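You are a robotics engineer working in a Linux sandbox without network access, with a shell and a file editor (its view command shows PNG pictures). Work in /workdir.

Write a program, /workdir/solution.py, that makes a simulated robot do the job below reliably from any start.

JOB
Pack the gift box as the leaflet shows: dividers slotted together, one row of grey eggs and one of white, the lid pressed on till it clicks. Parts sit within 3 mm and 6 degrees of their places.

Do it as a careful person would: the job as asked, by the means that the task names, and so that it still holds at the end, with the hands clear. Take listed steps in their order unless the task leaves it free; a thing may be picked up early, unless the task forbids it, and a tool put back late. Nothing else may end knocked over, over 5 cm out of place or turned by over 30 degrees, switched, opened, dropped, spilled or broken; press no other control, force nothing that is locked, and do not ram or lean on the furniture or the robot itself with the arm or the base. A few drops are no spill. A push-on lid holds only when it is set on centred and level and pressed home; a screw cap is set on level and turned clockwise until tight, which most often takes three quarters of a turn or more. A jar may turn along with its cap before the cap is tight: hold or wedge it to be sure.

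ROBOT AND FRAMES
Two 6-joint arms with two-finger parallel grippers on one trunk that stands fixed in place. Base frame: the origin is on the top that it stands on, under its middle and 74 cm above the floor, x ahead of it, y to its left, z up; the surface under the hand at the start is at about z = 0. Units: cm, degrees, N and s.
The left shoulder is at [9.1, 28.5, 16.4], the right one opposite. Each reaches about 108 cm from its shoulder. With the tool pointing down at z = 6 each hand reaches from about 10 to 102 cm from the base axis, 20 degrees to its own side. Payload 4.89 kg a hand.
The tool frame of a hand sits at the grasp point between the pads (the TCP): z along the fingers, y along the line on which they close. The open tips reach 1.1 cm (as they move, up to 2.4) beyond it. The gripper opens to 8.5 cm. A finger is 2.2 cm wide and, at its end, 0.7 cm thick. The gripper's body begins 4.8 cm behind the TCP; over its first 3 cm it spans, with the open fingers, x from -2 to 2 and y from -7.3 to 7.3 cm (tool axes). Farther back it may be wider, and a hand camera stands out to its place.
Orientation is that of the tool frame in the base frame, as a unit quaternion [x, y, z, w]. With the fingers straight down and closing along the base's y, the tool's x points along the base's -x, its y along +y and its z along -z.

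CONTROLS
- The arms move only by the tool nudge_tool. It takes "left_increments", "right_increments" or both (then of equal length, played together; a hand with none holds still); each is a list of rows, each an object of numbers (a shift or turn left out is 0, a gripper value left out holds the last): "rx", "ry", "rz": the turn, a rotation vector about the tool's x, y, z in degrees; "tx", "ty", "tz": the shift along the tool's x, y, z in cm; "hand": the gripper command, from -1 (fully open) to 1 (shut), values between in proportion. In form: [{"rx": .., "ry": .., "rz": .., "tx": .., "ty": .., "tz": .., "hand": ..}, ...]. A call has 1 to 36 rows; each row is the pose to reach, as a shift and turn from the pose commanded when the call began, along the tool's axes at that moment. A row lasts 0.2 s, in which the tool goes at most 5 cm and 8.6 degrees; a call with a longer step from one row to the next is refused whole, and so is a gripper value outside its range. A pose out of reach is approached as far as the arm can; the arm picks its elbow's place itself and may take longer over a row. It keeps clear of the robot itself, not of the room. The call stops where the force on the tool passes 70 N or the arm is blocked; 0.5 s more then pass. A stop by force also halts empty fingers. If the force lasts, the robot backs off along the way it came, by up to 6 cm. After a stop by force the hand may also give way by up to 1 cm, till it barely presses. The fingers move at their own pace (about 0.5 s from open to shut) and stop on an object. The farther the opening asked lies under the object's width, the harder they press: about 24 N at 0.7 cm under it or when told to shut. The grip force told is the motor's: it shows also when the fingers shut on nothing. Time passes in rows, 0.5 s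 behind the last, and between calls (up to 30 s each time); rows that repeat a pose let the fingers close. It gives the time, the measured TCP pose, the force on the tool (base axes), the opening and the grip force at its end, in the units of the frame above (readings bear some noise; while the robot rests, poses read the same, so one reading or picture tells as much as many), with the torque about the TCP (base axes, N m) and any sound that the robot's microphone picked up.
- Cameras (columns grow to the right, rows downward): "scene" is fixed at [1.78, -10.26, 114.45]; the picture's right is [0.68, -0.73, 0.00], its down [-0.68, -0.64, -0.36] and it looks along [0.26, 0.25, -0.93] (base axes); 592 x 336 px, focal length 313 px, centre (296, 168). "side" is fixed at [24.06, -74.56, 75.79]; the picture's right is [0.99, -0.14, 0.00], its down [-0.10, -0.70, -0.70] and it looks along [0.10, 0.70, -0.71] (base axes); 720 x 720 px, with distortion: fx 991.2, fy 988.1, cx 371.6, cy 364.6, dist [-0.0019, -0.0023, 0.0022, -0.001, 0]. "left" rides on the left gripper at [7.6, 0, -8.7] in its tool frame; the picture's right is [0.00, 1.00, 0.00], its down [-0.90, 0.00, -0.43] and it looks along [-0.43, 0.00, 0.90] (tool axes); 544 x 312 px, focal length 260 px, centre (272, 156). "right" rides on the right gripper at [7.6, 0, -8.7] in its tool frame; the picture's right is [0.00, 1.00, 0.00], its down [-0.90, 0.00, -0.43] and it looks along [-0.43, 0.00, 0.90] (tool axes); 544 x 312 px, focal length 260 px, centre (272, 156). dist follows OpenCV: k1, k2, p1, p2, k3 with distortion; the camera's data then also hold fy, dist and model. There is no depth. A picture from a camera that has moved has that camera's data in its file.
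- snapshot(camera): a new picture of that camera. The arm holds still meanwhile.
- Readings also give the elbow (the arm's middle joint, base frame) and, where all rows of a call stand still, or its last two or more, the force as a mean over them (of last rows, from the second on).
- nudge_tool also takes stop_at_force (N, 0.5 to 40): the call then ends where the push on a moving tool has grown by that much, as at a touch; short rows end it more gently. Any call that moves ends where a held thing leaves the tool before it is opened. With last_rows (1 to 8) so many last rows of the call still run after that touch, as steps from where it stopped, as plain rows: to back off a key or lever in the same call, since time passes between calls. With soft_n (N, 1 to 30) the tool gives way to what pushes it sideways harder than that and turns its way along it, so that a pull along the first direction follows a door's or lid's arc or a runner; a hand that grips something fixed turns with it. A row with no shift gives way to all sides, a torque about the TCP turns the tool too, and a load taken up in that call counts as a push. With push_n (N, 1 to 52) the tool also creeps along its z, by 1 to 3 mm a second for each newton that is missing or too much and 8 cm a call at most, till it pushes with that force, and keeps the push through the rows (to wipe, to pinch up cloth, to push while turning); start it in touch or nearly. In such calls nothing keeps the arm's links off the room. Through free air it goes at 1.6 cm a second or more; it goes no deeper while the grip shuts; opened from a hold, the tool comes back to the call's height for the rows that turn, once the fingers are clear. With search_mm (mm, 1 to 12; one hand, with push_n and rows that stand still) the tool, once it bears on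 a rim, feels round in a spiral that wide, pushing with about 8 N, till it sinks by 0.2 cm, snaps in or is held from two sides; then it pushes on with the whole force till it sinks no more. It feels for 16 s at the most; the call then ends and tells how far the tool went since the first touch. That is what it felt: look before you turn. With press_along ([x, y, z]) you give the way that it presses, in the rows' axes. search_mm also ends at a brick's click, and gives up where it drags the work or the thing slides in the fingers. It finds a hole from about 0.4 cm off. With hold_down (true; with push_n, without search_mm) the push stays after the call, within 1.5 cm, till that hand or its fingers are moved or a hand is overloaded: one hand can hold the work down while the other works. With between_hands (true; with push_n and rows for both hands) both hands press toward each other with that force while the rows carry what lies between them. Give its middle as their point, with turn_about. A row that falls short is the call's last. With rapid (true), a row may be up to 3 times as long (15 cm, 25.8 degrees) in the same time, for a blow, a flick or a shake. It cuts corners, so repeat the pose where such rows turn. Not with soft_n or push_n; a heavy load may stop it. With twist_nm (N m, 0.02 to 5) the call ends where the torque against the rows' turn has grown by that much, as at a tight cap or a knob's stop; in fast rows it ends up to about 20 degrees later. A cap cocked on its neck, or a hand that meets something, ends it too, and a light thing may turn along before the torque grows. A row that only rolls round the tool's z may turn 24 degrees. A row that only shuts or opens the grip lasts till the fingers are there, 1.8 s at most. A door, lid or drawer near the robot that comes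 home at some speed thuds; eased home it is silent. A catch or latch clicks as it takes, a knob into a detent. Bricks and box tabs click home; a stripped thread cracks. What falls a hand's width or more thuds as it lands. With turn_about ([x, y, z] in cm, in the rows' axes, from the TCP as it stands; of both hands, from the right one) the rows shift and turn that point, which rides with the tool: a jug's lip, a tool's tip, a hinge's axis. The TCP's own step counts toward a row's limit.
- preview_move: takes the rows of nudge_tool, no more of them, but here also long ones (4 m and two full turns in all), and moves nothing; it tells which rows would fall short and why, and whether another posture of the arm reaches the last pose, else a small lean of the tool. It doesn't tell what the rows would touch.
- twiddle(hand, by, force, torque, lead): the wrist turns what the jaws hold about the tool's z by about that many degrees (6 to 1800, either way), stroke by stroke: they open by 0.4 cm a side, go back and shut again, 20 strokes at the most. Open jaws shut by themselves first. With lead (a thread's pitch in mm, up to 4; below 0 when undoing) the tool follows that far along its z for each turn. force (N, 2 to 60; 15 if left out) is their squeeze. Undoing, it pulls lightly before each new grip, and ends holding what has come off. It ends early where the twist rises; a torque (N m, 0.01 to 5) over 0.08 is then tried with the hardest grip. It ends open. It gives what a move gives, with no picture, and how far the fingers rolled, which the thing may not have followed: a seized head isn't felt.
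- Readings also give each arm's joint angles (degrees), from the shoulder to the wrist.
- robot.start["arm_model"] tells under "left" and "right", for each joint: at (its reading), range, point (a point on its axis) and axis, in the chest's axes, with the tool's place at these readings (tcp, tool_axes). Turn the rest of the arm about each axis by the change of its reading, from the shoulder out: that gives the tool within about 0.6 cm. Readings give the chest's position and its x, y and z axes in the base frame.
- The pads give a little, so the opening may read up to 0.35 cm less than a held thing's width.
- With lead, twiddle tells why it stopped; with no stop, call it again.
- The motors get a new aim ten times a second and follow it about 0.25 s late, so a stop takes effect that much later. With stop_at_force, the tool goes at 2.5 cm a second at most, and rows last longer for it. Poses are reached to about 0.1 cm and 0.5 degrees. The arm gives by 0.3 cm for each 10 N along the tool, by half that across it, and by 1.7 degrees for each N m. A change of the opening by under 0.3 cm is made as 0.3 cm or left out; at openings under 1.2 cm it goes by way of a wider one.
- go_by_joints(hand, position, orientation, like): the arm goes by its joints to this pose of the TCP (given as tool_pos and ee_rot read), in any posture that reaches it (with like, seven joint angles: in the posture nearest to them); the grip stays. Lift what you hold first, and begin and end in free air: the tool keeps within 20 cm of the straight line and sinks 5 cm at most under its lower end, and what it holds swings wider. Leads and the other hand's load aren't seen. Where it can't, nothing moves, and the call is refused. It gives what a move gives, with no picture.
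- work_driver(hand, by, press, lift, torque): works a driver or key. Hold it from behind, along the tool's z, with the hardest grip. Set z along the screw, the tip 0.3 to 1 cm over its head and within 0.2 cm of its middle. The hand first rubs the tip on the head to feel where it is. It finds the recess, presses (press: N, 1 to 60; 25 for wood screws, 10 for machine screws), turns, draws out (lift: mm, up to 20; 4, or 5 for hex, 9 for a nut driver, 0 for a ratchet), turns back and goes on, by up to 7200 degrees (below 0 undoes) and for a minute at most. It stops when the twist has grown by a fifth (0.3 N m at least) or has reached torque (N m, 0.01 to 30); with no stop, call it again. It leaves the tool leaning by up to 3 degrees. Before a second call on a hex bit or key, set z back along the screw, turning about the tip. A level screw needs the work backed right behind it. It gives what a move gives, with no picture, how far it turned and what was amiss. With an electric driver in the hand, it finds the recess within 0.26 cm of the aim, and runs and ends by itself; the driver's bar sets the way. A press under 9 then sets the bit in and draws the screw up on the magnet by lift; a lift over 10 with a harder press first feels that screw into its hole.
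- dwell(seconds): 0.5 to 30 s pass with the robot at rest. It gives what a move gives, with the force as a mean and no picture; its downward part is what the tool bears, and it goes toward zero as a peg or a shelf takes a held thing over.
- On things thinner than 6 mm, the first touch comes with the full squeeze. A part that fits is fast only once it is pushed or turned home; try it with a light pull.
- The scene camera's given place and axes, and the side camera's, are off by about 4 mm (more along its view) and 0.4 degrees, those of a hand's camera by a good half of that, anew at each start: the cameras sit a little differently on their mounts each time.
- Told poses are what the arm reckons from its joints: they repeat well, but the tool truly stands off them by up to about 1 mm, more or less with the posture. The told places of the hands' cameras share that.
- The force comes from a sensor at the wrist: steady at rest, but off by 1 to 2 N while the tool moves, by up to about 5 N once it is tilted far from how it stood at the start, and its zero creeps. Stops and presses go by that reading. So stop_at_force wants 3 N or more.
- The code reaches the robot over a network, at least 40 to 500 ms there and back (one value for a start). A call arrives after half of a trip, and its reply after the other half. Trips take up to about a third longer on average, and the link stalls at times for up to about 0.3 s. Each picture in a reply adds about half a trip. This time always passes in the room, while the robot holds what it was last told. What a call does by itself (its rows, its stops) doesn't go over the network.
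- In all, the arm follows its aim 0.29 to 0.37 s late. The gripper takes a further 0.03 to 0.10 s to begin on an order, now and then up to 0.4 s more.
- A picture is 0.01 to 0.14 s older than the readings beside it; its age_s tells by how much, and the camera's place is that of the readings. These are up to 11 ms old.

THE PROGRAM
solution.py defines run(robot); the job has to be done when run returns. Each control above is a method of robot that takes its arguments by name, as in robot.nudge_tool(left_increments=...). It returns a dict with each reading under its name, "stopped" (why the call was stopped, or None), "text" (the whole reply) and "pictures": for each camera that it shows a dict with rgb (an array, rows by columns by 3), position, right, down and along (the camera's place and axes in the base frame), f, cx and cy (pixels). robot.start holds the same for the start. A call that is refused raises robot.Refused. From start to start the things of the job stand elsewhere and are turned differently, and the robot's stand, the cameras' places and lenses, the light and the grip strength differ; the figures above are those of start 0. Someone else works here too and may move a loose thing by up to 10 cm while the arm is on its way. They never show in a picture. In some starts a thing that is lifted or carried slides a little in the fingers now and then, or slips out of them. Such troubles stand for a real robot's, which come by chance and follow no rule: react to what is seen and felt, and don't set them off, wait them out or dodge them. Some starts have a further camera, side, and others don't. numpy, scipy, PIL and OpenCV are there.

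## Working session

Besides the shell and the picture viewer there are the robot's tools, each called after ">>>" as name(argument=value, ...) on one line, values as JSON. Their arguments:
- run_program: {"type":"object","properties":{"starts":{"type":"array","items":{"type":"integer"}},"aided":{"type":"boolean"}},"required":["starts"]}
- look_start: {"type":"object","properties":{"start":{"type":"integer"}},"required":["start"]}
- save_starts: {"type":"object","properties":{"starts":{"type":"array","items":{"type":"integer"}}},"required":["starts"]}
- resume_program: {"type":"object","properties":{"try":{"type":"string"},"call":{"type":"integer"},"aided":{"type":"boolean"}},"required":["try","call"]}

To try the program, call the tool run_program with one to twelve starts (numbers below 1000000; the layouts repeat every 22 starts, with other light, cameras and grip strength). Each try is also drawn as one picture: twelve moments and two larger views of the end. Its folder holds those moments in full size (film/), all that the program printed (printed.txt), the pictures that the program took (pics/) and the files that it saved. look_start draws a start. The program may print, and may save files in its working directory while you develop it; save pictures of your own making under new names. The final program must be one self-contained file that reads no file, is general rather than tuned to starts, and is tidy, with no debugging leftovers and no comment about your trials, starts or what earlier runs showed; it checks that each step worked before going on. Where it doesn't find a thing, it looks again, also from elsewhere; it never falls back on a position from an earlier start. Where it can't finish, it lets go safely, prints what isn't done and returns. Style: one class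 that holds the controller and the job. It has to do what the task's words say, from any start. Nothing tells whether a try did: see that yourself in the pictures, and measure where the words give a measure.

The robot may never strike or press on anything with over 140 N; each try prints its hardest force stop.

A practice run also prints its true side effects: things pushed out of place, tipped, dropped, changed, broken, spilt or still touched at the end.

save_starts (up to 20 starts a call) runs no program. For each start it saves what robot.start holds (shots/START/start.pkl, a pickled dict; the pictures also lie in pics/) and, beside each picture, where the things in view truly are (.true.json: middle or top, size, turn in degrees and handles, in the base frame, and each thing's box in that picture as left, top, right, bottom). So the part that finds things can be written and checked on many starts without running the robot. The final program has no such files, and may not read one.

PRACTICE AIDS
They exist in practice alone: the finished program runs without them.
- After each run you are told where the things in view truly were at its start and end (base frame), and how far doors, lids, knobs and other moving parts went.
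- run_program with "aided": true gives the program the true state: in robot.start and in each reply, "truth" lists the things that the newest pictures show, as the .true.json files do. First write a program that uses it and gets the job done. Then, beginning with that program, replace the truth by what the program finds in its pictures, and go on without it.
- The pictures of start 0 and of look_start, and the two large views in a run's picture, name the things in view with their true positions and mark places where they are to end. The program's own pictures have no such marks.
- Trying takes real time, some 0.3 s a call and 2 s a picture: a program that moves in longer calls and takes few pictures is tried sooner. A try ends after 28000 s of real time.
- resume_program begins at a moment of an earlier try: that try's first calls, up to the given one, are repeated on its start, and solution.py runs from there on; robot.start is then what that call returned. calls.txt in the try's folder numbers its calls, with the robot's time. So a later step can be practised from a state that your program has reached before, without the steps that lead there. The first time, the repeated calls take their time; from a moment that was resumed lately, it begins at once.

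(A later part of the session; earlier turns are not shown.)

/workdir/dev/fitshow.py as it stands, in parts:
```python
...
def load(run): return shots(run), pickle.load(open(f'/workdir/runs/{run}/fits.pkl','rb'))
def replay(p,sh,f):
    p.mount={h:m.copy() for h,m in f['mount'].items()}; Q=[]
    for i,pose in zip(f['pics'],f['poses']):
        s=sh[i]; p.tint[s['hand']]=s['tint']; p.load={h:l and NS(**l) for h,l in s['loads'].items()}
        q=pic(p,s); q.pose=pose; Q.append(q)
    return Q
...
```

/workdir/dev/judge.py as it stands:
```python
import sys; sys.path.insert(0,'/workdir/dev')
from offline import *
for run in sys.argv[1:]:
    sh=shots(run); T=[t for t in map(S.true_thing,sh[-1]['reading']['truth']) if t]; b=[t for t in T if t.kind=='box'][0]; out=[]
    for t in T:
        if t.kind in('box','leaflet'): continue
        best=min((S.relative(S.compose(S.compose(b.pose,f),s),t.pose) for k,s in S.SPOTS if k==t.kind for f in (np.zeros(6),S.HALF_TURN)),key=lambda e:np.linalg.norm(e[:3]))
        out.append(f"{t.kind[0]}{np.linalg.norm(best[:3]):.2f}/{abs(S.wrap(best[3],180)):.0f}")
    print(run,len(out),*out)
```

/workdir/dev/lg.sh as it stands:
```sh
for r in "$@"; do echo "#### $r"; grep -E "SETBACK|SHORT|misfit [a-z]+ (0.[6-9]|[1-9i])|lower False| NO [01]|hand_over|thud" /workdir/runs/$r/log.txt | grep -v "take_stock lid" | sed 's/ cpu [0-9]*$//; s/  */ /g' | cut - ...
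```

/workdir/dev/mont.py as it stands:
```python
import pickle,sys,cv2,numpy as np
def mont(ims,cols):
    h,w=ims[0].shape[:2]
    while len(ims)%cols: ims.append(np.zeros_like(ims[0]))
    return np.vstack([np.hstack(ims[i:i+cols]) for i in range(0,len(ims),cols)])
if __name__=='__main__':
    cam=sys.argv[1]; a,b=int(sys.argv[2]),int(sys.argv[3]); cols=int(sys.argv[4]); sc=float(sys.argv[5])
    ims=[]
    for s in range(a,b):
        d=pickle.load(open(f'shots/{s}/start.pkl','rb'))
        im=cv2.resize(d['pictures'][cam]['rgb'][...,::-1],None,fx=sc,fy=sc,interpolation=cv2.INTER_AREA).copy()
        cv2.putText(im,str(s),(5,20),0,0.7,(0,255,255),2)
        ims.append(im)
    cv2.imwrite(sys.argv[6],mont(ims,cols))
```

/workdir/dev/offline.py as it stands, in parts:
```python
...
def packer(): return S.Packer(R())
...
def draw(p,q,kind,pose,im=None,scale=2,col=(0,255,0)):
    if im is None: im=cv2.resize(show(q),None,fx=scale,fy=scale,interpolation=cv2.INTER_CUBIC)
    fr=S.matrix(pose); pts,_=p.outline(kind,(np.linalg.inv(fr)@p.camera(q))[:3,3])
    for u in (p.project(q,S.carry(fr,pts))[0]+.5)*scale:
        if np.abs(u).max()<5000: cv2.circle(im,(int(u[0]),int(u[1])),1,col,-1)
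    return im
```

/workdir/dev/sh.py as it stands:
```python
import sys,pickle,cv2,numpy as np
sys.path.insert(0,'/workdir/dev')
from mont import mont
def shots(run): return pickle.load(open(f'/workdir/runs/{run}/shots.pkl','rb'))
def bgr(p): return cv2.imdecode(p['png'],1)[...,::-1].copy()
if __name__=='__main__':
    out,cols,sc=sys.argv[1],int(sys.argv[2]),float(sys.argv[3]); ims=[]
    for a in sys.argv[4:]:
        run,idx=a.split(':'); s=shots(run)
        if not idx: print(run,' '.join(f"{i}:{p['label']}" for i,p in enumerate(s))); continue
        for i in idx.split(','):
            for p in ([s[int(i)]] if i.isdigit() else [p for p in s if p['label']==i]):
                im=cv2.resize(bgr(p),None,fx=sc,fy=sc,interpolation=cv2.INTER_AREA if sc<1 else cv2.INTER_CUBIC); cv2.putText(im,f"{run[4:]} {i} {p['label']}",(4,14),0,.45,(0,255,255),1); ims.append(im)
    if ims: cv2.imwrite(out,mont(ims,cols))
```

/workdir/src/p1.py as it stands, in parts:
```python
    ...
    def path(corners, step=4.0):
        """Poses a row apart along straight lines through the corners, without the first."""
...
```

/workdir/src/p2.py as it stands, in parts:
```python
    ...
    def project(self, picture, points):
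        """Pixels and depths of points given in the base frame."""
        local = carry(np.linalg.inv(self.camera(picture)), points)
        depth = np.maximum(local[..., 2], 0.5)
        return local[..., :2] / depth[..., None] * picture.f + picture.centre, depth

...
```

```bash
cd /workdir; W=700 sh dev/lg.sh 014_start12 | head -8; sh dev/lg.sh 014_start13 014_start14 014_start15 014_start16; python3 dev/judge.py 014_start13 014_start14 014_start15 014_start16; grep -n -B12 SHORT runs/014_start12/log.txt | head -40 | cut -c1-250
```

```text
#### 014_start12
 152.7 c67 p23 lower False off [-0.18 0.06 2.64 -0.12 -2.78 0.06]
 258.6 c119 p40 SHORT right from [28 15 9 62 1 2] to [28 15 4 62 1 2] at [28 15 9 62 1 2] other [37 11 24 172 -30 0] own [10.51 10.50 10.50] shared [-0.24 -0.33 -0.41] [55.8, 23.9, 0.0, 100.7, 123.1, 88.6, -6.6] [22.7, 7.5, 0.0, 95.1, 73.6, 82.6, -166.8] 'time: 258.6\nleft_tool_pos: [37.39, 10.97, 24.18]\nleft_ee_rot: [0.964, -0.064, -0.257, -0.017]\nleft_force: [1.3, 2.3, -0.4]\nleft_torque: [-0.27, 0.22, 0.17]\nleft_opening: 8.51\nleft_grasp_force: 0.1\nleft_joint angles: [22.7, 7.5, 0.0, 95.1, 73.6, 82.6, -166.8]\nleft_elbow: [10.8, 39.2, 58.5]\nright_tool'
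 258.6 c119 p40 SETBACK in ['fill', 'lower'] the right arm fell short
 350.9 c158 p52 SHORT right from [27 15 8 62 3 -3] to [27 15 4 62 2 -3] at [27 15 8 62 3 -3] other [37 11 24 173 -30 -0] own [9.98 9.98 9.98] shared [-0.44 -0.53 -0.60] [57.7, 25.3, 0.0, 99.2, 121.8, 92.9, -4.3] [22.6, 7.7, 0.0, 95.2, 73.7, 82.5, -166.9] 'time: 350.9\nleft_tool_pos: [37.46, 10.99, 23.99]\nleft_ee_rot: [0.964, -0.063, -0.258, -0.017]\nleft_force: [1.1, 1.4, -0.2]\nleft_torque: [-0.17, 0.18, 0.14]\nleft_opening: 8.51\nleft_grasp_force: 0.0\nleft_joint angles: [22.6, 7.7, 0.0, 95.2, 73.7, 82.5, -166.9]\nleft_elbow: [10.99, 39.19, 58.5]\nright_to'
 350.9 c158 p52 SETBACK in ['fill', 'lower'] the right arm fell short
 450.6 c198 p64 SHORT right from [27 15 8 63 2 -2] to [27 15 4 62 2 -3] at [27 15 8 63 2 -2] other [38 11 24 173 -30 -0] own [9.97 9.97 9.97] shared [-0.21 -0.29 -0.36] [57.6, 25.1, 0.0, 100.0, 123.3, 92.6, -4.9] [22.6, 7.6, 0.0, 95.2, 74.0, 82.6, -166.5] 'time: 450.6\nleft_tool_pos: [37.51, 10.99, 23.99]\nleft_ee_rot: [0.965, -0.061, -0.256, -0.018]\nleft_force: [1.5, 2.2, -0.2]\nleft_torque: [-0.26, 0.26, 0.18]\nleft_opening: 8.51\nleft_grasp_force: 0.1\nleft_joint angles: [22.6, 7.6, 0.0, 95.2, 74.0, 82.6, -166.5]\nleft_elbow: [10.91, 39.21, 58.5]\nright_to'
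 450.6 c198 p64 SETBACK in ['fill', 'lower'] the right arm fell short
#### 014_start13
 432.5 c173 p54 misfit grey 1.14 [-0.03 0.02 0.27 173.16 0.00 0.00] true [-0.05 0.00 0.05 -7.00]
#### 014_start14
 135.4 c54 p19 SETBACK in ['fill', 'lift'] the long divider slipped out of the right hand
 695.7 c299 p93 fill/approach white n1 NO 0.60 [13.0 29.4 2.3 -87.1 0.0 0.0] err [0.22 -0.07 0.06 -3.11] tilt 31
 695.7 c299 p93 SETBACK in ['fill', 'approach'] the white egg is no longer where it was seen
 766.9 c335 p105 misfit white 2.05 [-0.23 -0.02 -0.26 -167.71 0.00 0.00] true [-0.13 0.09 0.05 13.00]
 808.9 c355 p110 misfit white 0.92 [-0.22 0.17 -0.30 -175.74 0.00 0.00] true [-0.11 0.19 0.05 4.00]
 827.0 c362 p112 SETBACK in ['fill', 'grasp'] something is in the way beside the white egg
 859.9 c375 p117 misfit white 0.87 [-0.21 0.16 -0.39 -176.47 0.00 0.00] true [-0.11 0.19 0.05 4.00]
 951.8 c411 p129 misfit white 0.89 [-0.20 0.17 -0.31 3.65 0.00 0.00] true [-0.11 0.19 0.05 4.00]
 969.6 c418 p131 SETBACK in ['fill', 'grasp'] something is in the way beside the white egg
1002.4 c431 p136 misfit white 0.89 [-0.21 0.17 -0.40 -175.44 0.00 0.00] true [-0.11 0.19 0.05 4.00]
#### 014_start15
 338.1 c138 p45 lower False off [0.01 -0.01 2.74 -0.10 0.04 -0.33]
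 352.6 c148 p49 lower False off [-0.02 -0.02 2.66 -0.36 -0.07 -0.02]
 450.2 c193 p62 misfit grey 0.92 [-0.07 0.04 0.04 5.53 0.00 0.00] true [-0.09 0.05 0.05 4.00]
 789.3 c344 p106 misfit grey 0.64 [0.11 0.16 -0.07 -0.88 0.00 0.00] true [0.21 0.02 0.05 -1.00]
#### 014_start16
 248.3 c107 p36 lower False off [-0.07 0.03 2.93 -0.25 -0.32 0.16]
 691.4 c320 p100 misfit white 1.25 [0.08 0.03 0.30 172.49 0.00 0.00] true [0.05 0.02 0.05 -7.00]
 772.8 c357 p111 misfit grey 0.62 [-0.04 -0.00 0.32 3.71 0.00 0.00] true [-0.05 -0.02 0.05 3.00]
014_start13 10 l0.10/0 s0.07/0 s0.11/0 g0.14/1 g0.12/1 g0.09/0 w0.10/0 w0.10/1 w0.12/1 l0.00/0
014_start14 10 l0.00/0 s0.08/0 s0.06/1 g0.10/1 g0.15/1 g0.16/1 w0.17/1 w0.10/1 w0.09/1 l0.00/0
014_start15 10 l0.00/1 s0.08/1 s0.07/1 g0.12/1 g0.06/2 g0.14/5 w0.10/1 w0.11/2 w0.10/1 l0.00/0
014_start16 10 l0.10/1 s0.18/0 s0.14/1 g0.20/3 g0.10/2 g0.11/3 w0.12/3 w0.16/1 w0.06/1 l0.00/0
74- 224.8 c100 p33     fill/approach short n1 OK 0.75 [43.8 -15.9 2.6 -87.9 -0.0 -0.7] err [0.03 0.02 0.17 0.06] tilt 0
75- 228.5 c102 p34     fill/grasp short n1 OK 0.79 [43.8 -15.9 2.6 -87.6 -0.0 -1.4] err [0.05 -0.03 0.17 0.37] tilt 0
76- 234.0 c105 p34 grasp opening 0.28 [-2.27 -0.00 -2.37 0.00 0.09 0.00] cpu 0
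77- 250.4 c111 p36     align/measure box n1 OK 0.99 [29.1 11.0 0.0 -27.4 0.0 0.0] err [-0.06 -0.08 0.00 0.57] tilt 0
78- 250.4 c111 p36     align/measure box n1 OK 0.84 [29.1 11.1 0.0 -27.8 0.0 0.0] err [-0.14 -0.00 0.00 0.22] tilt 0
79- 250.4 c111 p36     align/measure short n2 OK 0.84 [26.3 12.3 9.4 62.7 -1.9 -1.7] err [-0.13 0.00 -0.15 0.67] tilt 0
80- 253.5 c114 p38     align/measure box n1 OK 0.98 [29.1 11.0 0.0 -27.4 0.0 0.0] err [-0.03 -0.07 0.00 0.57] tilt 0
81- 253.5 c114 p38     align/measure box n1 OK 0.90 [29.1 11.0 0.0 -27.8 0.0 0.0] err [-0.08 0.01 0.00 0.21] tilt 0
82- 253.5 c114 p38     align/measure short n2 OK 0.75 [26.4 12.4 6.2 62.6 0.3 -0.4] err [-0.01 0.02 0.08 0.59] tilt 2
83- 255.3 c117 p40     align/measure box n1 OK 0.98 [29.1 11.0 0.0 -27.4 0.0 0.0] err [-0.04 -0.07 0.00 0.57] tilt 0
84- 255.3 c117 p40     align/measure box n1 OK 0.90 [29.1 11.1 0.0 -27.8 0.0 0.0] err [-0.13 -0.00 0.00 0.23] tilt 0
85- 255.3 c117 p40     align/measure short n2 OK 0.76 [26.4 12.4 6.1 62.6 0.2 -0.5] err [-0.02 0.03 -0.02 0.63] tilt 2
86: 258.6 c119 p40     SHORT right from [28 15 9 62 1 2] to [28 15 4 62 1 2] at [28 15 9 62 1 2] other [37 11 24 172 -30 0] own [10.51 10.50 10.50] shared [-0.24 -0.33 -0.41] [55.8, 23.9, 0.0, 100.7, 123.1, 88.6, -6.6] [22.7, 7.5, 0.0, 95.1, 73.6, 82
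--
112-        short [39.6 -16.1 2.5 92.8 0.0 0.0] err [-0.14 -0.04 0.13 0.79] tilt 0
113-        short [43.8 -15.8 2.6 92.6 0.0 0.0] err [0.05 0.10 0.24 0.55] tilt 0 cpu 2
114- 303.7 c137 p46 choose short right grip [2.3 0.0 2.4 0.0 0.0 0.0] play 2.0 cost -8.3 direct True cpu 0
115- 311.3 c140 p47     fill/approach short n1 OK 0.73 [43.8 -15.7 2.6 92.7 -0.0 0.5] err [0.07 0.06 0.24 0.74] tilt 0
116- 314.9 c142 p48     fill/grasp short n1 OK 0.81 [43.8 -15.7 2.6 92.5 -0.0 -0.4] err [0.07 0.12 0.25 0.45] tilt 0
117- 320.7 c145 p48 grasp opening 0.28 [-2.24 0.00 -2.32 0.00 -0.26 0.00] cpu 0
118- 344.0 c153 p50     align/measure box n1 OK 0.98 [29.1 11.0 0.0 -27.5 0.0 0.0] err [-0.06 -0.07 0.00 0.50] tilt 0
119- 344.0 c153 p50     align/measure box n1 OK 0.84 [29.1 11.1 0.0 -27.8 0.0 0.0] err [-0.09 0.03 0.00 0.23] tilt 0
120- 344.0 c153 p50     align/measure short n2 OK 0.78 [26.3 12.2 9.4 63.1 -1.4 2.3] err [0.03 0.04 -0.20 0.08] tilt 0
121- 347.5 c156 p52     align/measure box n1 OK 0.98 [29.1 11.0 0.0 -27.5 0.0 0.0] err [-0.06 -0.06 0.00 0.54] tilt 0
122- 347.5 c156 p52     align/measure box n1 OK 0.90 [29.2 11.1 0.0 -27.8 0.0 0.0] err [-0.07 0.04 0.00 0.20] tilt 0
123- 347.5 c156 p52     align/measure short n2 OK 0.79 [26.3 12.5 5.6 62.7 -1.1 0.4] err [-0.08 0.08 -0.12 0.65] tilt 2
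124: 350.9 c158 p52     SHORT right from [27 15 8 62 3 -3] to [27 15 4 62 2 -3] at [27 15 8 62 3 -3] other [37 11 24 173 -30 -0] own [9.98 9.98 9.98] shared [-0.44 -0.53 -0.60] [57.7, 25.3, 0.0, 99.2, 121.8, 92.9, -4.3] [22.6, 7.7, 0.0, 95.2, 73.7, 8
--
150-        short [39.6 -16.0 2.5 92.7 0.0 0.0] err [0.01 -0.02 0.13 0.70] tilt 0
151-        short [43.8 -15.8 2.6 92.3 0.0 0.0] err [0.00 0.03 0.17 0.30] tilt 0 cpu 2
152- 404.4 c177 p58 choose short right grip [2.3 0.0 2.4 0.0 0.0 0.0] play 2.0 cost -8.3 direct True cpu 0
153- 411.1 c180 p59     fill/approach short n1 OK 0.73 [39.6 -16.0 2.5 92.3 0.0 -0.3] err [0.00 0.04 0.13 0.33] tilt 0
154- 414.8 c182 p60     fill/grasp short n1 OK 0.73 [39.6 -16.0 2.5 92.1 -0.0 -0.5] err [0.02 0.01 0.13 0.14] tilt 0
155- 420.3 c185 p60 grasp opening 0.28 [-2.39 -0.00 -2.38 0.00 0.05 -0.00] cpu 0
156- 443.4 c193 p62     align/measure box n1 OK 0.99 [29.1 11.0 0.0 -27.5 0.0 0.0] err [-0.09 -0.06 0.00 0.47] tilt 0
157- 443.4 c193 p62     align/measure box n1 OK 0.85 [29.1 11.1 0.0 -27.7 0.0 0.0] err [-0.13 0.03 0.00 0.26] tilt 0
158- 443.4 c193 p62     align/measure short n2 OK 0.85 [26.2 12.3 9.6 62.7 -1.3 2.6] err [-0.09 0.02 -0.20 -0.32] tilt 0
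159- 447.2 c196 p64     align/measure box n1 OK 0.98 [29.1 11.0 0.0 -27.5 0.0 0.0] err [-0.06 -0.06 0.00 0.49] tilt 0
160- 447.2 c196 p64     align/measure box n1 OK 0.87 [29.1 11.1 0.0 -27.8 0.0 0.0] err [-0.18 0.03 0.00 0.19] tilt 0
161- 447.2 c196 p64     align/measure short n2 OK 0.81 [26.4 12.4 5.5 62.7 -1.0 -0.0] err [-0.00 0.06 -0.14 0.74] tilt 3
```

```bash
cd /workdir; for r in 014_start12 014_start15 014_start16; do echo "## $r"; grep -B6 -A1 "lower False" runs/$r/log.txt | sed 's/  */ /g' | cut -c1-170; done; grep -c "lower False" runs/01[1-4]*/log.txt; grep -h "lower False" runs/01[1-3]*/log.txt
```

```text
## 014_start12
 142.2 c60 p21 align/measure box n1 OK 0.71 [29.3 10.9 0.0 -27.5 0.0 0.0] err [0.03 0.04 0.00 0.46] tilt 0
 142.2 c60 p21 align/measure long n2 OK 0.82 [29.2 11.0 9.6 -26.9 -1.1 -1.2] err [-0.09 0.01 -0.07 0.11] tilt 0
 145.8 c63 p23 align/measure box n1 OK 0.98 [29.2 10.9 0.0 -27.3 0.0 0.0] err [-0.04 -0.05 0.00 0.73] tilt 0
 145.8 c63 p23 align/measure box n1 OK 0.89 [29.3 10.9 0.0 -27.5 0.0 0.0] err [0.01 0.04 0.00 0.48] tilt 0
 145.8 c63 p23 align/measure long n2 OK 0.95 [29.2 10.8 5.7 -27.5 0.3 -0.2] err [-0.09 0.00 0.06 0.51] tilt 1
 152.7 c67 p23 stop ['hook_in'] right {'stop_at_force': 6} [27.35 11.86 6.76 -27.79 -1.75 1.50] 
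 152.7 c67 p23 lower False off [-0.18 0.06 2.64 -0.12 -2.78 0.06] cpu 0
 157.6 c72 p25 align/measure box n1 OK 1.00 [29.1 11.0 0.0 -27.4 0.0 0.0] err [-0.03 -0.06 0.00 0.57] tilt 0
## 014_start15
 329.1 c133 p43 align/measure box n1 OK 0.80 [32.5 -0.8 0.0 -94.3 0.0 0.0] err [0.01 0.05 0.00 -0.35] tilt 0
 329.1 c133 p43 align/measure short n2 OK 0.78 [32.3 -3.9 9.4 176.0 0.0 -1.1] err [0.00 -0.04 -0.23 0.02] tilt 0
 333.2 c136 p45 align/measure box n1 OK 0.97 [32.7 -0.8 0.0 -94.0 0.0 0.0] err [-0.02 0.15 0.00 0.00] tilt 0
 333.2 c136 p45 align/measure box n1 OK 0.87 [32.6 -0.9 0.0 -94.2 0.0 0.0] err [0.05 0.06 0.00 -0.19] tilt 0
 333.2 c136 p45 align/measure short n2 OK 0.70 [32.4 -4.0 5.7 176.5 1.0 -0.8] err [-0.02 0.08 -0.09 0.49] tilt 1
 338.1 c138 p45 stop ['lower'] right {'stop_at_force': 6} [30.26 -3.60 7.21 175.40 -0.73 1.75] 
 338.1 c138 p45 lower False off [0.01 -0.01 2.74 -0.10 0.04 -0.33] cpu 0
 343.5 c143 p47 align/measure box n1 OK 0.98 [32.7 -0.8 0.0 -93.6 0.0 0.0] err [0.02 0.15 0.00 0.36] tilt 0
 343.5 c143 p47 align/measure box n1 OK 0.80 [32.6 -0.9 0.0 -93.9 0.0 0.0] err [0.07 0.02 0.00 0.06] tilt 0
 343.5 c143 p47 align/measure short n2 OK 0.78 [32.5 -3.9 9.7 175.3 -0.3 1.3] err [-0.05 -0.01 -0.19 0.30] tilt 2
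 347.7 c146 p49 align/measure box n1 OK 0.98 [32.7 -0.8 0.0 -93.7 0.0 0.0] err [-0.01 0.11 0.00 0.26] tilt 0
 347.7 c146 p49 align/measure box n1 OK 0.88 [32.6 -0.9 0.0 -93.9 0.0 0.0] err [0.13 0.03 0.00 0.07] tilt 0
 347.7 c146 p49 align/measure short n2 OK 0.69 [32.5 -3.9 5.5 177.0 0.0 0.1] err [0.06 -0.00 -0.16 0.05] tilt 1
 352.6 c148 p49 stop ['lower'] right {'stop_at_force': 6} [30.35 -3.67 7.16 175.64 -0.42 1.05] 
 352.6 c148 p49 lower False off [-0.02 -0.02 2.66 -0.36 -0.07 -0.02] cpu 0
 358.0 c153 p51 align/measure box n1 OK 0.99 [32.8 -0.9 0.0 -93.2 0.0 0.0] err [0.06 0.14 0.00 -0.24] tilt 0
## 014_start16
 241.7 c102 p34 align/measure box n1 OK 0.90 [30.3 5.2 0.0 91.7 0.0 0.0] err [0.11 0.04 0.00 0.65] tilt 0
 241.7 c102 p34 align/measure short n2 OK 0.79 [30.4 2.1 5.7 -178.0 -0.4 -2.8] err [0.06 -0.23 0.16 -0.01] tilt 1
 244.1 c105 p36 align/measure box n1 OK 0.84 [30.3 5.3 0.0 91.7 0.0 0.0] err [0.18 -0.00 0.00 0.68] tilt 0
 244.1 c105 p36 align/measure box n1 OK 0.91 [30.3 5.3 0.0 91.7 0.0 0.0] err [0.16 0.04 0.00 0.66] tilt 0
 244.1 c105 p36 align/measure short n2 OK 0.82 [30.4 2.1 5.5 -177.5 1.3 -0.0] err [0.11 -0.14 0.22 0.51] tilt 4
 248.3 c107 p36 stop ['lower'] right {'stop_at_force': 6} [28.24 2.10 7.10 -178.85 -0.04 3.55] 
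 248.3 c107 p36 lower False off [-0.07 0.03 2.93 -0.25 -0.32 0.16] cpu 0
 253.4 c112 p38 align/measure box n1 OK 0.99 [30.4 5.2 0.0 92.1 0.0 0.0] err [0.08 -0.01 0.00 0.09] tilt 0
runs/011_start0/log.txt:0
runs/011_start3/log.txt:2
runs/012_start1/log.txt:0
runs/012_start11/log.txt:0
runs/012_start5/log.txt:0
runs/012_start8/log.txt:0
runs/013_start10/log.txt:0
runs/013_start2/log.txt:0
runs/013_start4/log.txt:0
runs/013_start6/log.txt:0
runs/013_start7/log.txt:0
runs/013_start9/log.txt:0
runs/014_start12/log.txt:1
runs/014_start13/log.txt:0
runs/014_start14/log.txt:0
runs/014_start15/log.txt:2
runs/014_start16/log.txt:1
1115.2 c484 p151 lower False off [0.06 -0.03 1.60 -0.19 0.40 -0.13] cpu 0
1143.9 c496 p154 lower False off [0.06 -0.07 1.66 -0.06 -0.13 -0.17] cpu 0
```

```bash
cd /workdir; sed -n '/^ 69[0-9]\./,/^10[01][0-9]\./p' runs/014_start14/log.txt | sed 's/  */ /g' | grep -v "box n" | cut -c1-150 | head -90
```

```text
 690.8 c296 p92 fill/approach white n1 OK 0.75 [13.0 29.7 2.4 -101.1 0.0 0.0] err [-0.09 0.03 0.17 -17.08] tilt 31
 690.8 c296 p92 choose white right grip [0.4 -0.0 1.9 180.0 -12.0 0.0] play 2.0 cost -5.7 direct True cpu 1
 695.7 c299 p93 fill/approach white n1 NO 0.60 [13.0 29.4 2.3 -87.1 0.0 0.0] err [0.22 -0.07 0.06 -3.11] tilt 31
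 695.7 c299 p93 SETBACK in ['fill', 'approach'] the white egg is no longer where it was seen
 713.8 c307 p96 study/take_stock lid n3 NO 0.40 [18.3 -15.6 -2.0 80.6 -16.5 -9.3] err [1.64 -0.87 -2.05 4.55] tilt 0
 713.8 c307 p96 take_stock 
 lid [17.1 -17.0 -0.1 76.0 0.0 0.0] err [-0.00 0.00 -0.05 -0.00] tilt 0
 white [13.0 29.5 2.3 -66.8 0.0 0.0] err [0.06 0.03 0.02 17.22] tilt 31 cpu 1
 713.8 c307 p96 choose white right grip [0.4 -0.0 1.9 180.0 -12.0 0.0] play 2.0 cost -6.8 direct True cpu 1
 720.4 c310 p97 fill/approach white n1 OK 0.71 [12.9 29.8 2.3 -79.3 0.0 0.0] err [-0.20 -0.09 0.05 4.67] tilt 31
 720.4 c310 p97 choose white right grip [0.4 -0.0 1.9 180.0 -12.0 0.0] play 2.0 cost -6.8 direct True cpu 1
 724.2 c313 p98 fill/approach white n1 OK 0.63 [12.9 29.7 2.3 -81.7 0.0 0.0] err [-0.15 -0.05 0.02 2.35] tilt 31
 728.2 c315 p99 fill/grasp white n1 OK 0.75 [12.8 29.8 2.2 -70.9 0.0 0.0] err [-0.22 -0.20 -0.01 13.09] tilt 31
 733.2 c318 p100 fill/grasp white n1 OK 0.75 [12.8 29.6 2.5 -71.2 0.0 0.0] err [-0.06 -0.18 0.20 12.80] tilt 31
 735.5 c319 p100 grasp opening 4.66 [-0.10 -0.00 -1.76 179.71 -12.04 0.18] cpu 0
 740.9 c322 p101 align/measure white n1 OK 0.79 [37.3 3.2 10.1 -81.0 0.1 -0.0] err [-0.48 -0.18 -0.44 4.96] tilt 31
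 744.4 c324 p102 align/measure white n1 OK 0.71 [37.6 2.5 6.7 -82.9 0.0 -0.1] err [-0.26 -0.01 -0.09 0.08] tilt 31
 746.5 c326 p103 align/measure white n1 OK 0.82 [37.6 2.8 6.5 -89.8 0.1 0.0] err [-0.15 0.10 0.02 -11.80] tilt 31
 751.2 c328 p103 lower True off [-0.02 0.04 1.32 -0.13 0.24 0.07] cpu 0
 766.9 c335 p105 fill/misfit white n2 OK 0.91 [37.5 2.6 2.4 -65.8 0.0 0.0] err [0.04 0.06 -0.31 -0.76] tilt 31
 766.9 c335 p105 misfit white 2.05 [-0.23 -0.02 -0.26 -167.71 0.00 0.00] true [-0.13 0.09 0.05 13.00] cpu 0
 766.9 c335 p105 choose white right grip [0.0 0.0 3.0 40.0 0.0 0.0] play 2.0 cost 8.9 direct True cpu 2
 779.2 c339 p106 fill/approach white n1 OK 0.94 [37.5 2.6 2.8 -58.7 0.0 0.0] err [0.01 0.07 0.09 6.30] tilt 31
 783.0 c341 p107 fill/grasp white n1 OK 0.98 [37.4 2.6 3.0 -55.3 0.0 0.0] err [-0.02 -0.02 0.26 9.73] tilt 31
 787.6 c344 p108 fill/grasp white n1 OK 0.83 [37.4 2.6 2.9 -53.2 0.0 0.0] err [0.03 -0.03 0.17 11.85] tilt 31
 790.0 c345 p108 grasp opening 3.77 [0.04 -0.00 -3.41 -37.75 -0.16 -0.32] cpu 0
 795.1 c348 p108 stop ['lower'] right {'stop_at_force': 5} [37.35 2.84 6.63 -27.88 -0.19 0.17] 
 795.1 c348 p108 lower True off [0.03 0.05 0.35 -0.19 -0.23 -0.02] cpu 0
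 808.9 c355 p110 fill/misfit white n2 OK 0.91 [37.3 2.6 2.3 -73.8 0.0 0.0] err [0.04 -0.04 -0.35 0.23] tilt 31
 808.9 c355 p110 misfit white 0.92 [-0.22 0.17 -0.30 -175.74 0.00 0.00] true [-0.11 0.19 0.05 4.00] cpu 0
 808.9 c355 p110 choose white right grip [0.0 0.0 2.9 115.0 0.0 0.0] play 0.6 cost 9.1 direct True cpu 2
 818.5 c358 p111 fill/approach white n1 OK 0.81 [37.4 2.7 2.2 -66.6 0.0 0.0] err [-0.04 0.13 -0.47 7.40] tilt 31
 822.5 c360 p112 fill/grasp white n1 OK 0.71 [37.2 2.6 2.4 -45.9 0.0 0.0] err [-0.04 -0.07 -0.30 28.05] tilt 31
 827.0 c362 p112 stop ['grasp'] right {'stop_at_force': 4} [37.29 2.64 6.16 68.97 -0.09 -0.48] 
 827.0 c362 p112 SETBACK in ['fill', 'grasp'] something is in the way beside the white egg
 842.4 c369 p115 study/take_stock lid n3 NO 0.40 [12.2 -21.7 -6.2 -82.9 0.0 23.8] err [5.78 -3.62 -6.24 21.10] tilt 0
 842.4 c369 p115 take_stock 
 lid [17.1 -17.0 -0.1 76.0 0.0 0.0] err [-0.00 0.00 -0.05 -0.00] tilt 0
 white [37.1 2.5 2.4 -87.6 0.0 0.0] err [0.04 -0.22 -0.31 -13.65] tilt 31 cpu 1
 859.9 c375 p117 fill/misfit white n2 OK 0.92 [37.3 2.6 2.3 -74.5 0.0 0.0] err [0.03 -0.02 -0.44 -0.53] tilt 31
 859.9 c375 p117 misfit white 0.87 [-0.21 0.16 -0.39 -176.47 0.00 0.00] true [-0.11 0.19 0.05 4.00] cpu 0
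 859.9 c375 p117 fill ======== white (0, -2.62) True cpu 13
 874.9 c381 p119 fill/misfit grey n2 OK 0.93 [33.6 -4.4 2.9 103.8 0.0 0.0] err [0.04 0.06 0.17 0.80] tilt 0
 874.9 c381 p119 misfit grey 0.30 [0.06 -0.05 0.22 1.80 0.00 0.00] true [0.05 -0.07 0.05 1.00] cpu 1
 874.9 c381 p119 fill ======== grey (-6.26, 2.62) True cpu 1
 890.6 c387 p121 fill/misfit grey n2 OK 0.96 [30.9 7.8 3.0 103.1 0.0 0.0] err [-0.02 -0.02 0.26 0.14] tilt 0
 890.6 c387 p121 misfit grey 0.39 [-0.04 0.06 0.31 1.18 0.00 0.00] true [0.05 0.13 0.05 1.00] cpu 0
 890.6 c387 p121 fill ======== grey (6.26, 2.62) True cpu 0
 905.9 c393 p123 fill/misfit grey n2 OK 0.92 [32.2 1.6 2.9 102.3 0.0 0.0] err [0.02 0.02 0.15 1.28] tilt 0
 905.9 c393 p123 misfit grey 0.50 [-0.07 0.13 0.20 0.29 0.00 0.00] true [-0.03 0.15 0.05 -1.00] cpu 0
 905.9 c393 p123 fill ======== grey (0, 2.62) True cpu 0
 921.1 c399 p125 fill/misfit white n2 OK 1.00 [38.7 -3.4 2.9 101.9 0.0 0.0] err [-0.05 -0.00 0.24 -0.14] tilt 0
 921.1 c399 p125 misfit white 0.37 [-0.02 0.00 0.29 -0.06 0.00 0.00] true [0.09 0.05 0.05 0.00] cpu 1
 921.1 c399 p125 fill ======== white (-6.26, -2.62) True cpu 1
 936.6 c405 p127 fill/misfit white n2 OK 1.00 [36.2 8.8 2.9 102.9 0.0 0.0] err [0.02 0.03 0.18 -0.15] tilt 0
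 936.6 c405 p127 misfit white 0.43 [-0.12 -0.05 0.23 0.82 0.00 0.00] true [-0.07 -0.02 0.05 1.00] cpu 0
 936.6 c405 p127 fill ======== white (6.26, -2.62) True cpu 0
 951.8 c411 p129 fill/misfit white n2 OK 0.93 [37.3 2.6 2.3 105.6 0.0 0.0] err [-0.02 0.04 -0.36 -0.41] tilt 31
 951.8 c411 p129 misfit white 0.89 [-0.20 0.17 -0.31 3.65 0.00 0.00] true [-0.11 0.19 0.05 4.00] cpu 0
 951.8 c411 p129 choose white right grip [0.0 0.0 2.9 -65.0 0.0 0.0] play 0.6 cost 9.8 direct True cpu 2
 960.9 c414 p130 fill/approach white n1 OK 0.83 [37.4 2.7 2.1 110.9 0.0 0.0] err [0.03 -0.14 -0.60 4.92] tilt 31
 964.8 c416 p131 fill/grasp white n1 OK 0.97 [37.7 3.0 1.8 132.8 0.0 0.0] err [0.28 -0.52 -0.92 26.79] tilt 31
 969.6 c418 p131 stop ['grasp'] right {'stop_at_force': 4} [37.69 3.04 5.26 67.83 0.03 0.16] 
 969.6 c418 p131 SETBACK in ['fill', 'grasp'] something is in the way beside the white egg
 985.1 c425 p134 study/take_stock lid n3 NO 0.30 [17.2 -18.8 -3.3 135.6 16.0 -16.6] err [-1.74 -0.56 -3.30 59.56] tilt 0
 985.1 c425 p134 take_stock 
 lid [17.1 -17.0 -0.1 76.0 0.0 0.0] err [-0.00 0.00 -0.05 -0.00] tilt 0
 white [37.1 2.9 2.3 -81.2 0.0 0.0] err [-0.28 -0.08 -0.45 -7.21] tilt 31 cpu 1
```

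```bash
cd /workdir; ls shots | tr '\n' ' '; python3 - <<'E'
import json,glob
for s in range(40):
    seen={}
    for f in glob.glob(f'shots/{s}/**/*.true.json',recursive=True):
        d=json.load(open(f))
        d=d if isinstance(d,list) else d.get('things',d)
        for t in d:
            if 'egg' in t['name'] and 'flat' not in t['name']: seen[(t['name'],tuple(t['centre']))]=t
    print(s,[(k[0][0],t['centre'][2],t['tilt']) for k,t in seen.items() if t['tilt'] or t['centre'][2]!=2.3])
print(t)
E
grep -h "tilt [1-9][0-9]" runs/01[1-4]*/log.txt | grep -E "grey|white" | awk '{print $NF}' | sort | uniq -c | head; grep -lE "(grey|white).*tilt [1-9][0-9]" runs/01[1-4]*/log.txt; grep -E "white.*\[1[23]\.[0-9] 29" runs/014_start14/log.txt | head -5 | cut -c1-160
```

```text
0 1 10 11 12 13 14 15 16 17 18 19 2 20 21 22 23 24 25 26 27 28 29 3 30 31 32 33 34 35 36 37 38 39 4 5 6 7 8 9 0 []
1 [('g', 2.3, 120)]
2 [('g', 2.7, 4)]
3 []
4 []
5 [('g', 2.7, 0)]
6 [('g', 2.7, 5)]
7 []
8 [('g', 2.7, 5), ('g', 2.7, 5)]
9 []
10 [('g', 2.3, 115)]
11 []
12 []
13 [('g', 2.7, 0), ('w', 2.3, 150)]
14 [('w', 2.3, 31)]
15 []
16 []
17 [('w', 2.7, 5)]
18 []
19 [('w', 2.7, 0)]
20 []
21 []
22 []
23 [('g', 2.3, 120)]
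24 [('g', 2.7, 4)]
25 []
26 []
27 [('g', 2.7, 0)]
28 [('g', 2.7, 5)]
29 []
30 [('g', 2.7, 5), ('g', 2.7, 5)]
31 []
32 [('g', 2.3, 115)]
33 []
34 []
35 [('g', 2.7, 0), ('w', 2.3, 150)]
36 [('w', 2.3, 31)]
37 []
38 []
39 [('w', 2.7, 5)]
{'name': 'egg flat', 'centre': [33.0, 38.5, 0.6], 'size': [23.0, 15.0, 1.1], 'yaw': -104.0, 'tilt': 0, 'foot_top_z': [0.0, 1.1], 'box': [119, 0, 302, 90]}
      3 1
      4 114
     11 115
     10 120
      1 121
     11 150
     31 31
runs/012_start1/log.txt
runs/013_start10/log.txt
runs/014_start13/log.txt
runs/014_start14/log.txt
        white [13.2 29.4 2.4 -46.1 0.0 0.0] err [0.22 0.19 0.12 37.89] tilt 31
        white [13.2 29.4 2.4 -46.1 0.0 0.0] err [0.22 0.19 0.12 37.89] tilt 31
        white [13.2 29.4 2.4 -46.1 0.0 0.0] err [0.22 0.19 0.12 37.89] tilt 31
        white [13.2 29.4 2.4 -46.1 0.0 0.0] err [0.22 0.19 0.12 37.89] tilt 31
        white [13.2 29.4 2.4 -46.1 0.0 0.0] err [0.22 0.19 0.12 37.89] tilt 31
```

```bash
cd /workdir; cat dev/fitshow.py; cat dev/offline.py
```

```text
import sys; sys.path.insert(0,'/workdir/dev')
from offline import *
def load(run): return shots(run), pickle.load(open(f'/workdir/runs/{run}/fits.pkl','rb'))
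def replay(p,sh,f):
    p.mount={h:m.copy() for h,m in f['mount'].items()}; Q=[]
    for i,pose in zip(f['pics'],f['poses']):
        s=sh[i]; p.tint[s['hand']]=s['tint']; p.load={h:l and NS(**l) for h,l in s['loads'].items()}
        q=pic(p,s); q.pose=pose; Q.append(q)
    return Q
if __name__=='__main__':
    out,cols,sc=sys.argv[1],int(sys.argv[2]),float(sys.argv[3]); ims=[]; p=packer()
    for a in sys.argv[4:]:
        run,kind,idx=a.split(':'); sh,fits=load(run)
        for i in map(int,idx.split(',')):
            for f in [f for f in fits if f['kind']==kind and f['pics'][-1]==i][-1:]:
                for q,j in zip(replay(p,sh,f),f['pics']):
                    im=draw(p,q,kind,f['pose'],scale=sc); t=tru(q,kind,f['pose'])
                    if t is not None and t.tilt<2: draw(p,q,kind,t.pose,im,scale=sc,col=(255,0,255))
                    cv2.putText(im,f"{run[4:]} p{j} {f['where']} {f['support']:.2f}",(4,14),0,.45,(0,255,255),1); ims.append(im)
    cv2.imwrite(out,mont(ims,cols))
import sys,pickle,glob,time,cv2; sys.path[:0]=['/workdir','/workdir/dev']
import numpy as np
from types import SimpleNamespace as NS
import solution as S
from sh import shots,bgr
from mont import mont
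np.set_printoptions(suppress=True,linewidth=200,precision=2)
RUNS=[r.split('/')[-2] for r in sorted(glob.glob('/workdir/runs/*/shots.pkl')) if not r.split('/')[-2].startswith('007')]
class R:
    def __init__(s): s.start=pickle.load(open('/workdir/shots/0/start.pkl','rb'))
    def snapshot(s,camera): return {'pictures':{camera:dict(s.shot,rgb=cv2.imdecode(s.shot['png'],1))}}
def packer(): return S.Packer(R())
def pic(p,shot):
    p.robot.shot=shot; p.reading=shot['reading']; q=p.look(shot['hand']); q.label=shot['label']; q.truth=[t for t in map(S.true_thing,shot['reading'].get('truth') or []) if t]; q.shot=shot; return q
def show(q,scale=1): return np.clip(q.rgb[...,::-1]*scale,0,255).astype(np.uint8).copy()
def err(pose,t,period=180):
    tp=t.pose.copy(); tp[3]=pose[3]+S.wrap(tp[3]-pose[3],period); return S.relative(tp,pose)
def tru(q,kind,near=None):
    c=[t for t in q.truth if t.kind==kind]
    return min(c,key=lambda t:0 if near is None else np.linalg.norm(t.pose[:3]-near[:3])) if c else None
def calibrated(run,verbose=False):
    p=packer(); sh=shots(run)
    for hand in S.HANDS:
        for s in sh:
            if s['label']=='survey' and s['hand']==hand:
                q=pic(p,s); p.leaflet=tru(q,'leaflet') or p.leaflet
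        Q=[pic(p,s) for s in sh if s['label'].startswith('cal') and s['hand']==hand]
        if not Q: continue
        t=tru(Q[0],'box'); m0=p.mount[hand].copy()
        f,s=p.fit(Q,'box',t.pose+(.3,-.3,0,1,0,0),(1,1,0.05,5,0,0),camera_freedom=0.4)
        if verbose: print(run,hand,len(Q),'box',err(f,t)[:4],'%.2f'%s,'mount',S.pose_of(np.linalg.inv(m0)@p.mount[hand]),[ (p.fit([q],'box',f,(1,1,0,5,0,0))[0]-f)[[0,1,3]] for q in Q[:2]])
    return p,sh
def draw(p,q,kind,pose,im=None,scale=2,col=(0,255,0)):
    if im is None: im=cv2.resize(show(q),None,fx=scale,fy=scale,interpolation=cv2.INTER_CUBIC)
    fr=S.matrix(pose); pts,_=p.outline(kind,(np.linalg.inv(fr)@p.camera(q))[:3,3])
    for u in (p.project(q,S.carry(fr,pts))[0]+.5)*scale:
        if np.abs(u).max()<5000: cv2.circle(im,(int(u[0]),int(u[1])),1,col,-1)
    return im
```

```bash
cd /workdir; python3 - <<'E'
import sys; sys.path.insert(0,'dev')
from fitshow import *
p=packer(); sh,fits=load('014_start14'); ims=[]
for i in (92,98,99,105,110,129,125,127):
    for f in [f for f in fits if f['kind']=='white' and f['pics'][-1]==i][-1:]:
        for q,j in zip(replay(p,sh,f),f['pics']):
            sc=4; im=draw(p,q,'white',f['pose'],scale=sc); u=((p.project(q,f['pose'][None,:3])[0][0]+.5)*sc).astype(int)
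            im=cv2.copyMakeBorder(im,200,200,200,200,cv2.BORDER_CONSTANT)[u[1]+20:u[1]+380,u[0]+20:u[0]+380].copy()
            cv2.putText(im,f"p{j} {f['where']}",(4,14),0,.45,(0,255,255),1); ims.append(im)
cv2.imwrite('/tmp/e14.png',mont(ims,4))
E
grep -hE "misfit (grey|white)" -B1 runs/012_start1/log.txt runs/013_start10/log.txt runs/014_start13/log.txt | grep -E "tilt 1[0-9][0-9]" | cut -c1-160;  grep -hE "misfit white n2" runs/014_start14/log.txt | cut -c1-160 | tail -4
```

```text
 504.5 c239 p79     fill/misfit grey n2 OK 0.97 [28.0 1.1 2.9 0.5 0.0 0.0] err [-0.13 0.01 0.20 -0.55] tilt 120
 682.0 c326 p106     fill/misfit grey n2 OK 0.98 [28.0 1.1 2.9 3.2 0.0 0.0] err [-0.14 0.00 0.23 2.22] tilt 120
 552.4 c219 p66     fill/misfit grey n2 OK 0.86 [13.1 -1.4 2.7 9.6 0.0 0.0] err [0.04 -0.01 0.00 0.65] tilt 114
 597.3 c239 p71     fill/misfit grey n2 OK 0.90 [13.0 -1.3 2.7 3.4 0.0 0.0] err [0.00 -0.15 -0.02 -1.57] tilt 115
 842.6 c346 p103     fill/misfit grey n2 OK 0.85 [13.1 -1.4 2.6 -176.8 0.0 0.0] err [-0.05 0.04 -0.13 -0.78] tilt 115
 646.5 c271 p82     fill/misfit white n2 OK 0.99 [24.5 11.1 2.9 -86.4 0.0 0.0] err [0.00 -0.05 0.17 0.61] tilt 150
 818.3 c344 p104     fill/misfit white n2 OK 1.00 [24.4 11.1 2.9 -86.0 0.0 0.0] err [0.02 -0.05 0.18 0.99] tilt 150
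 936.6 c405 p127     fill/misfit white n2 OK 1.00 [36.2 8.8 2.9 102.9 0.0 0.0] err [0.02 0.03 0.18 -0.15] tilt 0
 951.8 c411 p129     fill/misfit white n2 OK 0.93 [37.3 2.6 2.3 105.6 0.0 0.0] err [-0.02 0.04 -0.36 -0.41] tilt 31
1002.4 c431 p136     fill/misfit white n2 OK 0.93 [37.3 2.6 2.2 -73.4 0.0 0.0] err [0.04 -0.01 -0.45 0.59] tilt 31
1057.0 c453 p141     fill/misfit white n2 OK 0.88 [37.4 2.8 2.4 -79.1 0.0 0.0] err [0.12 -0.06 -0.33 -0.12] tilt 31
```

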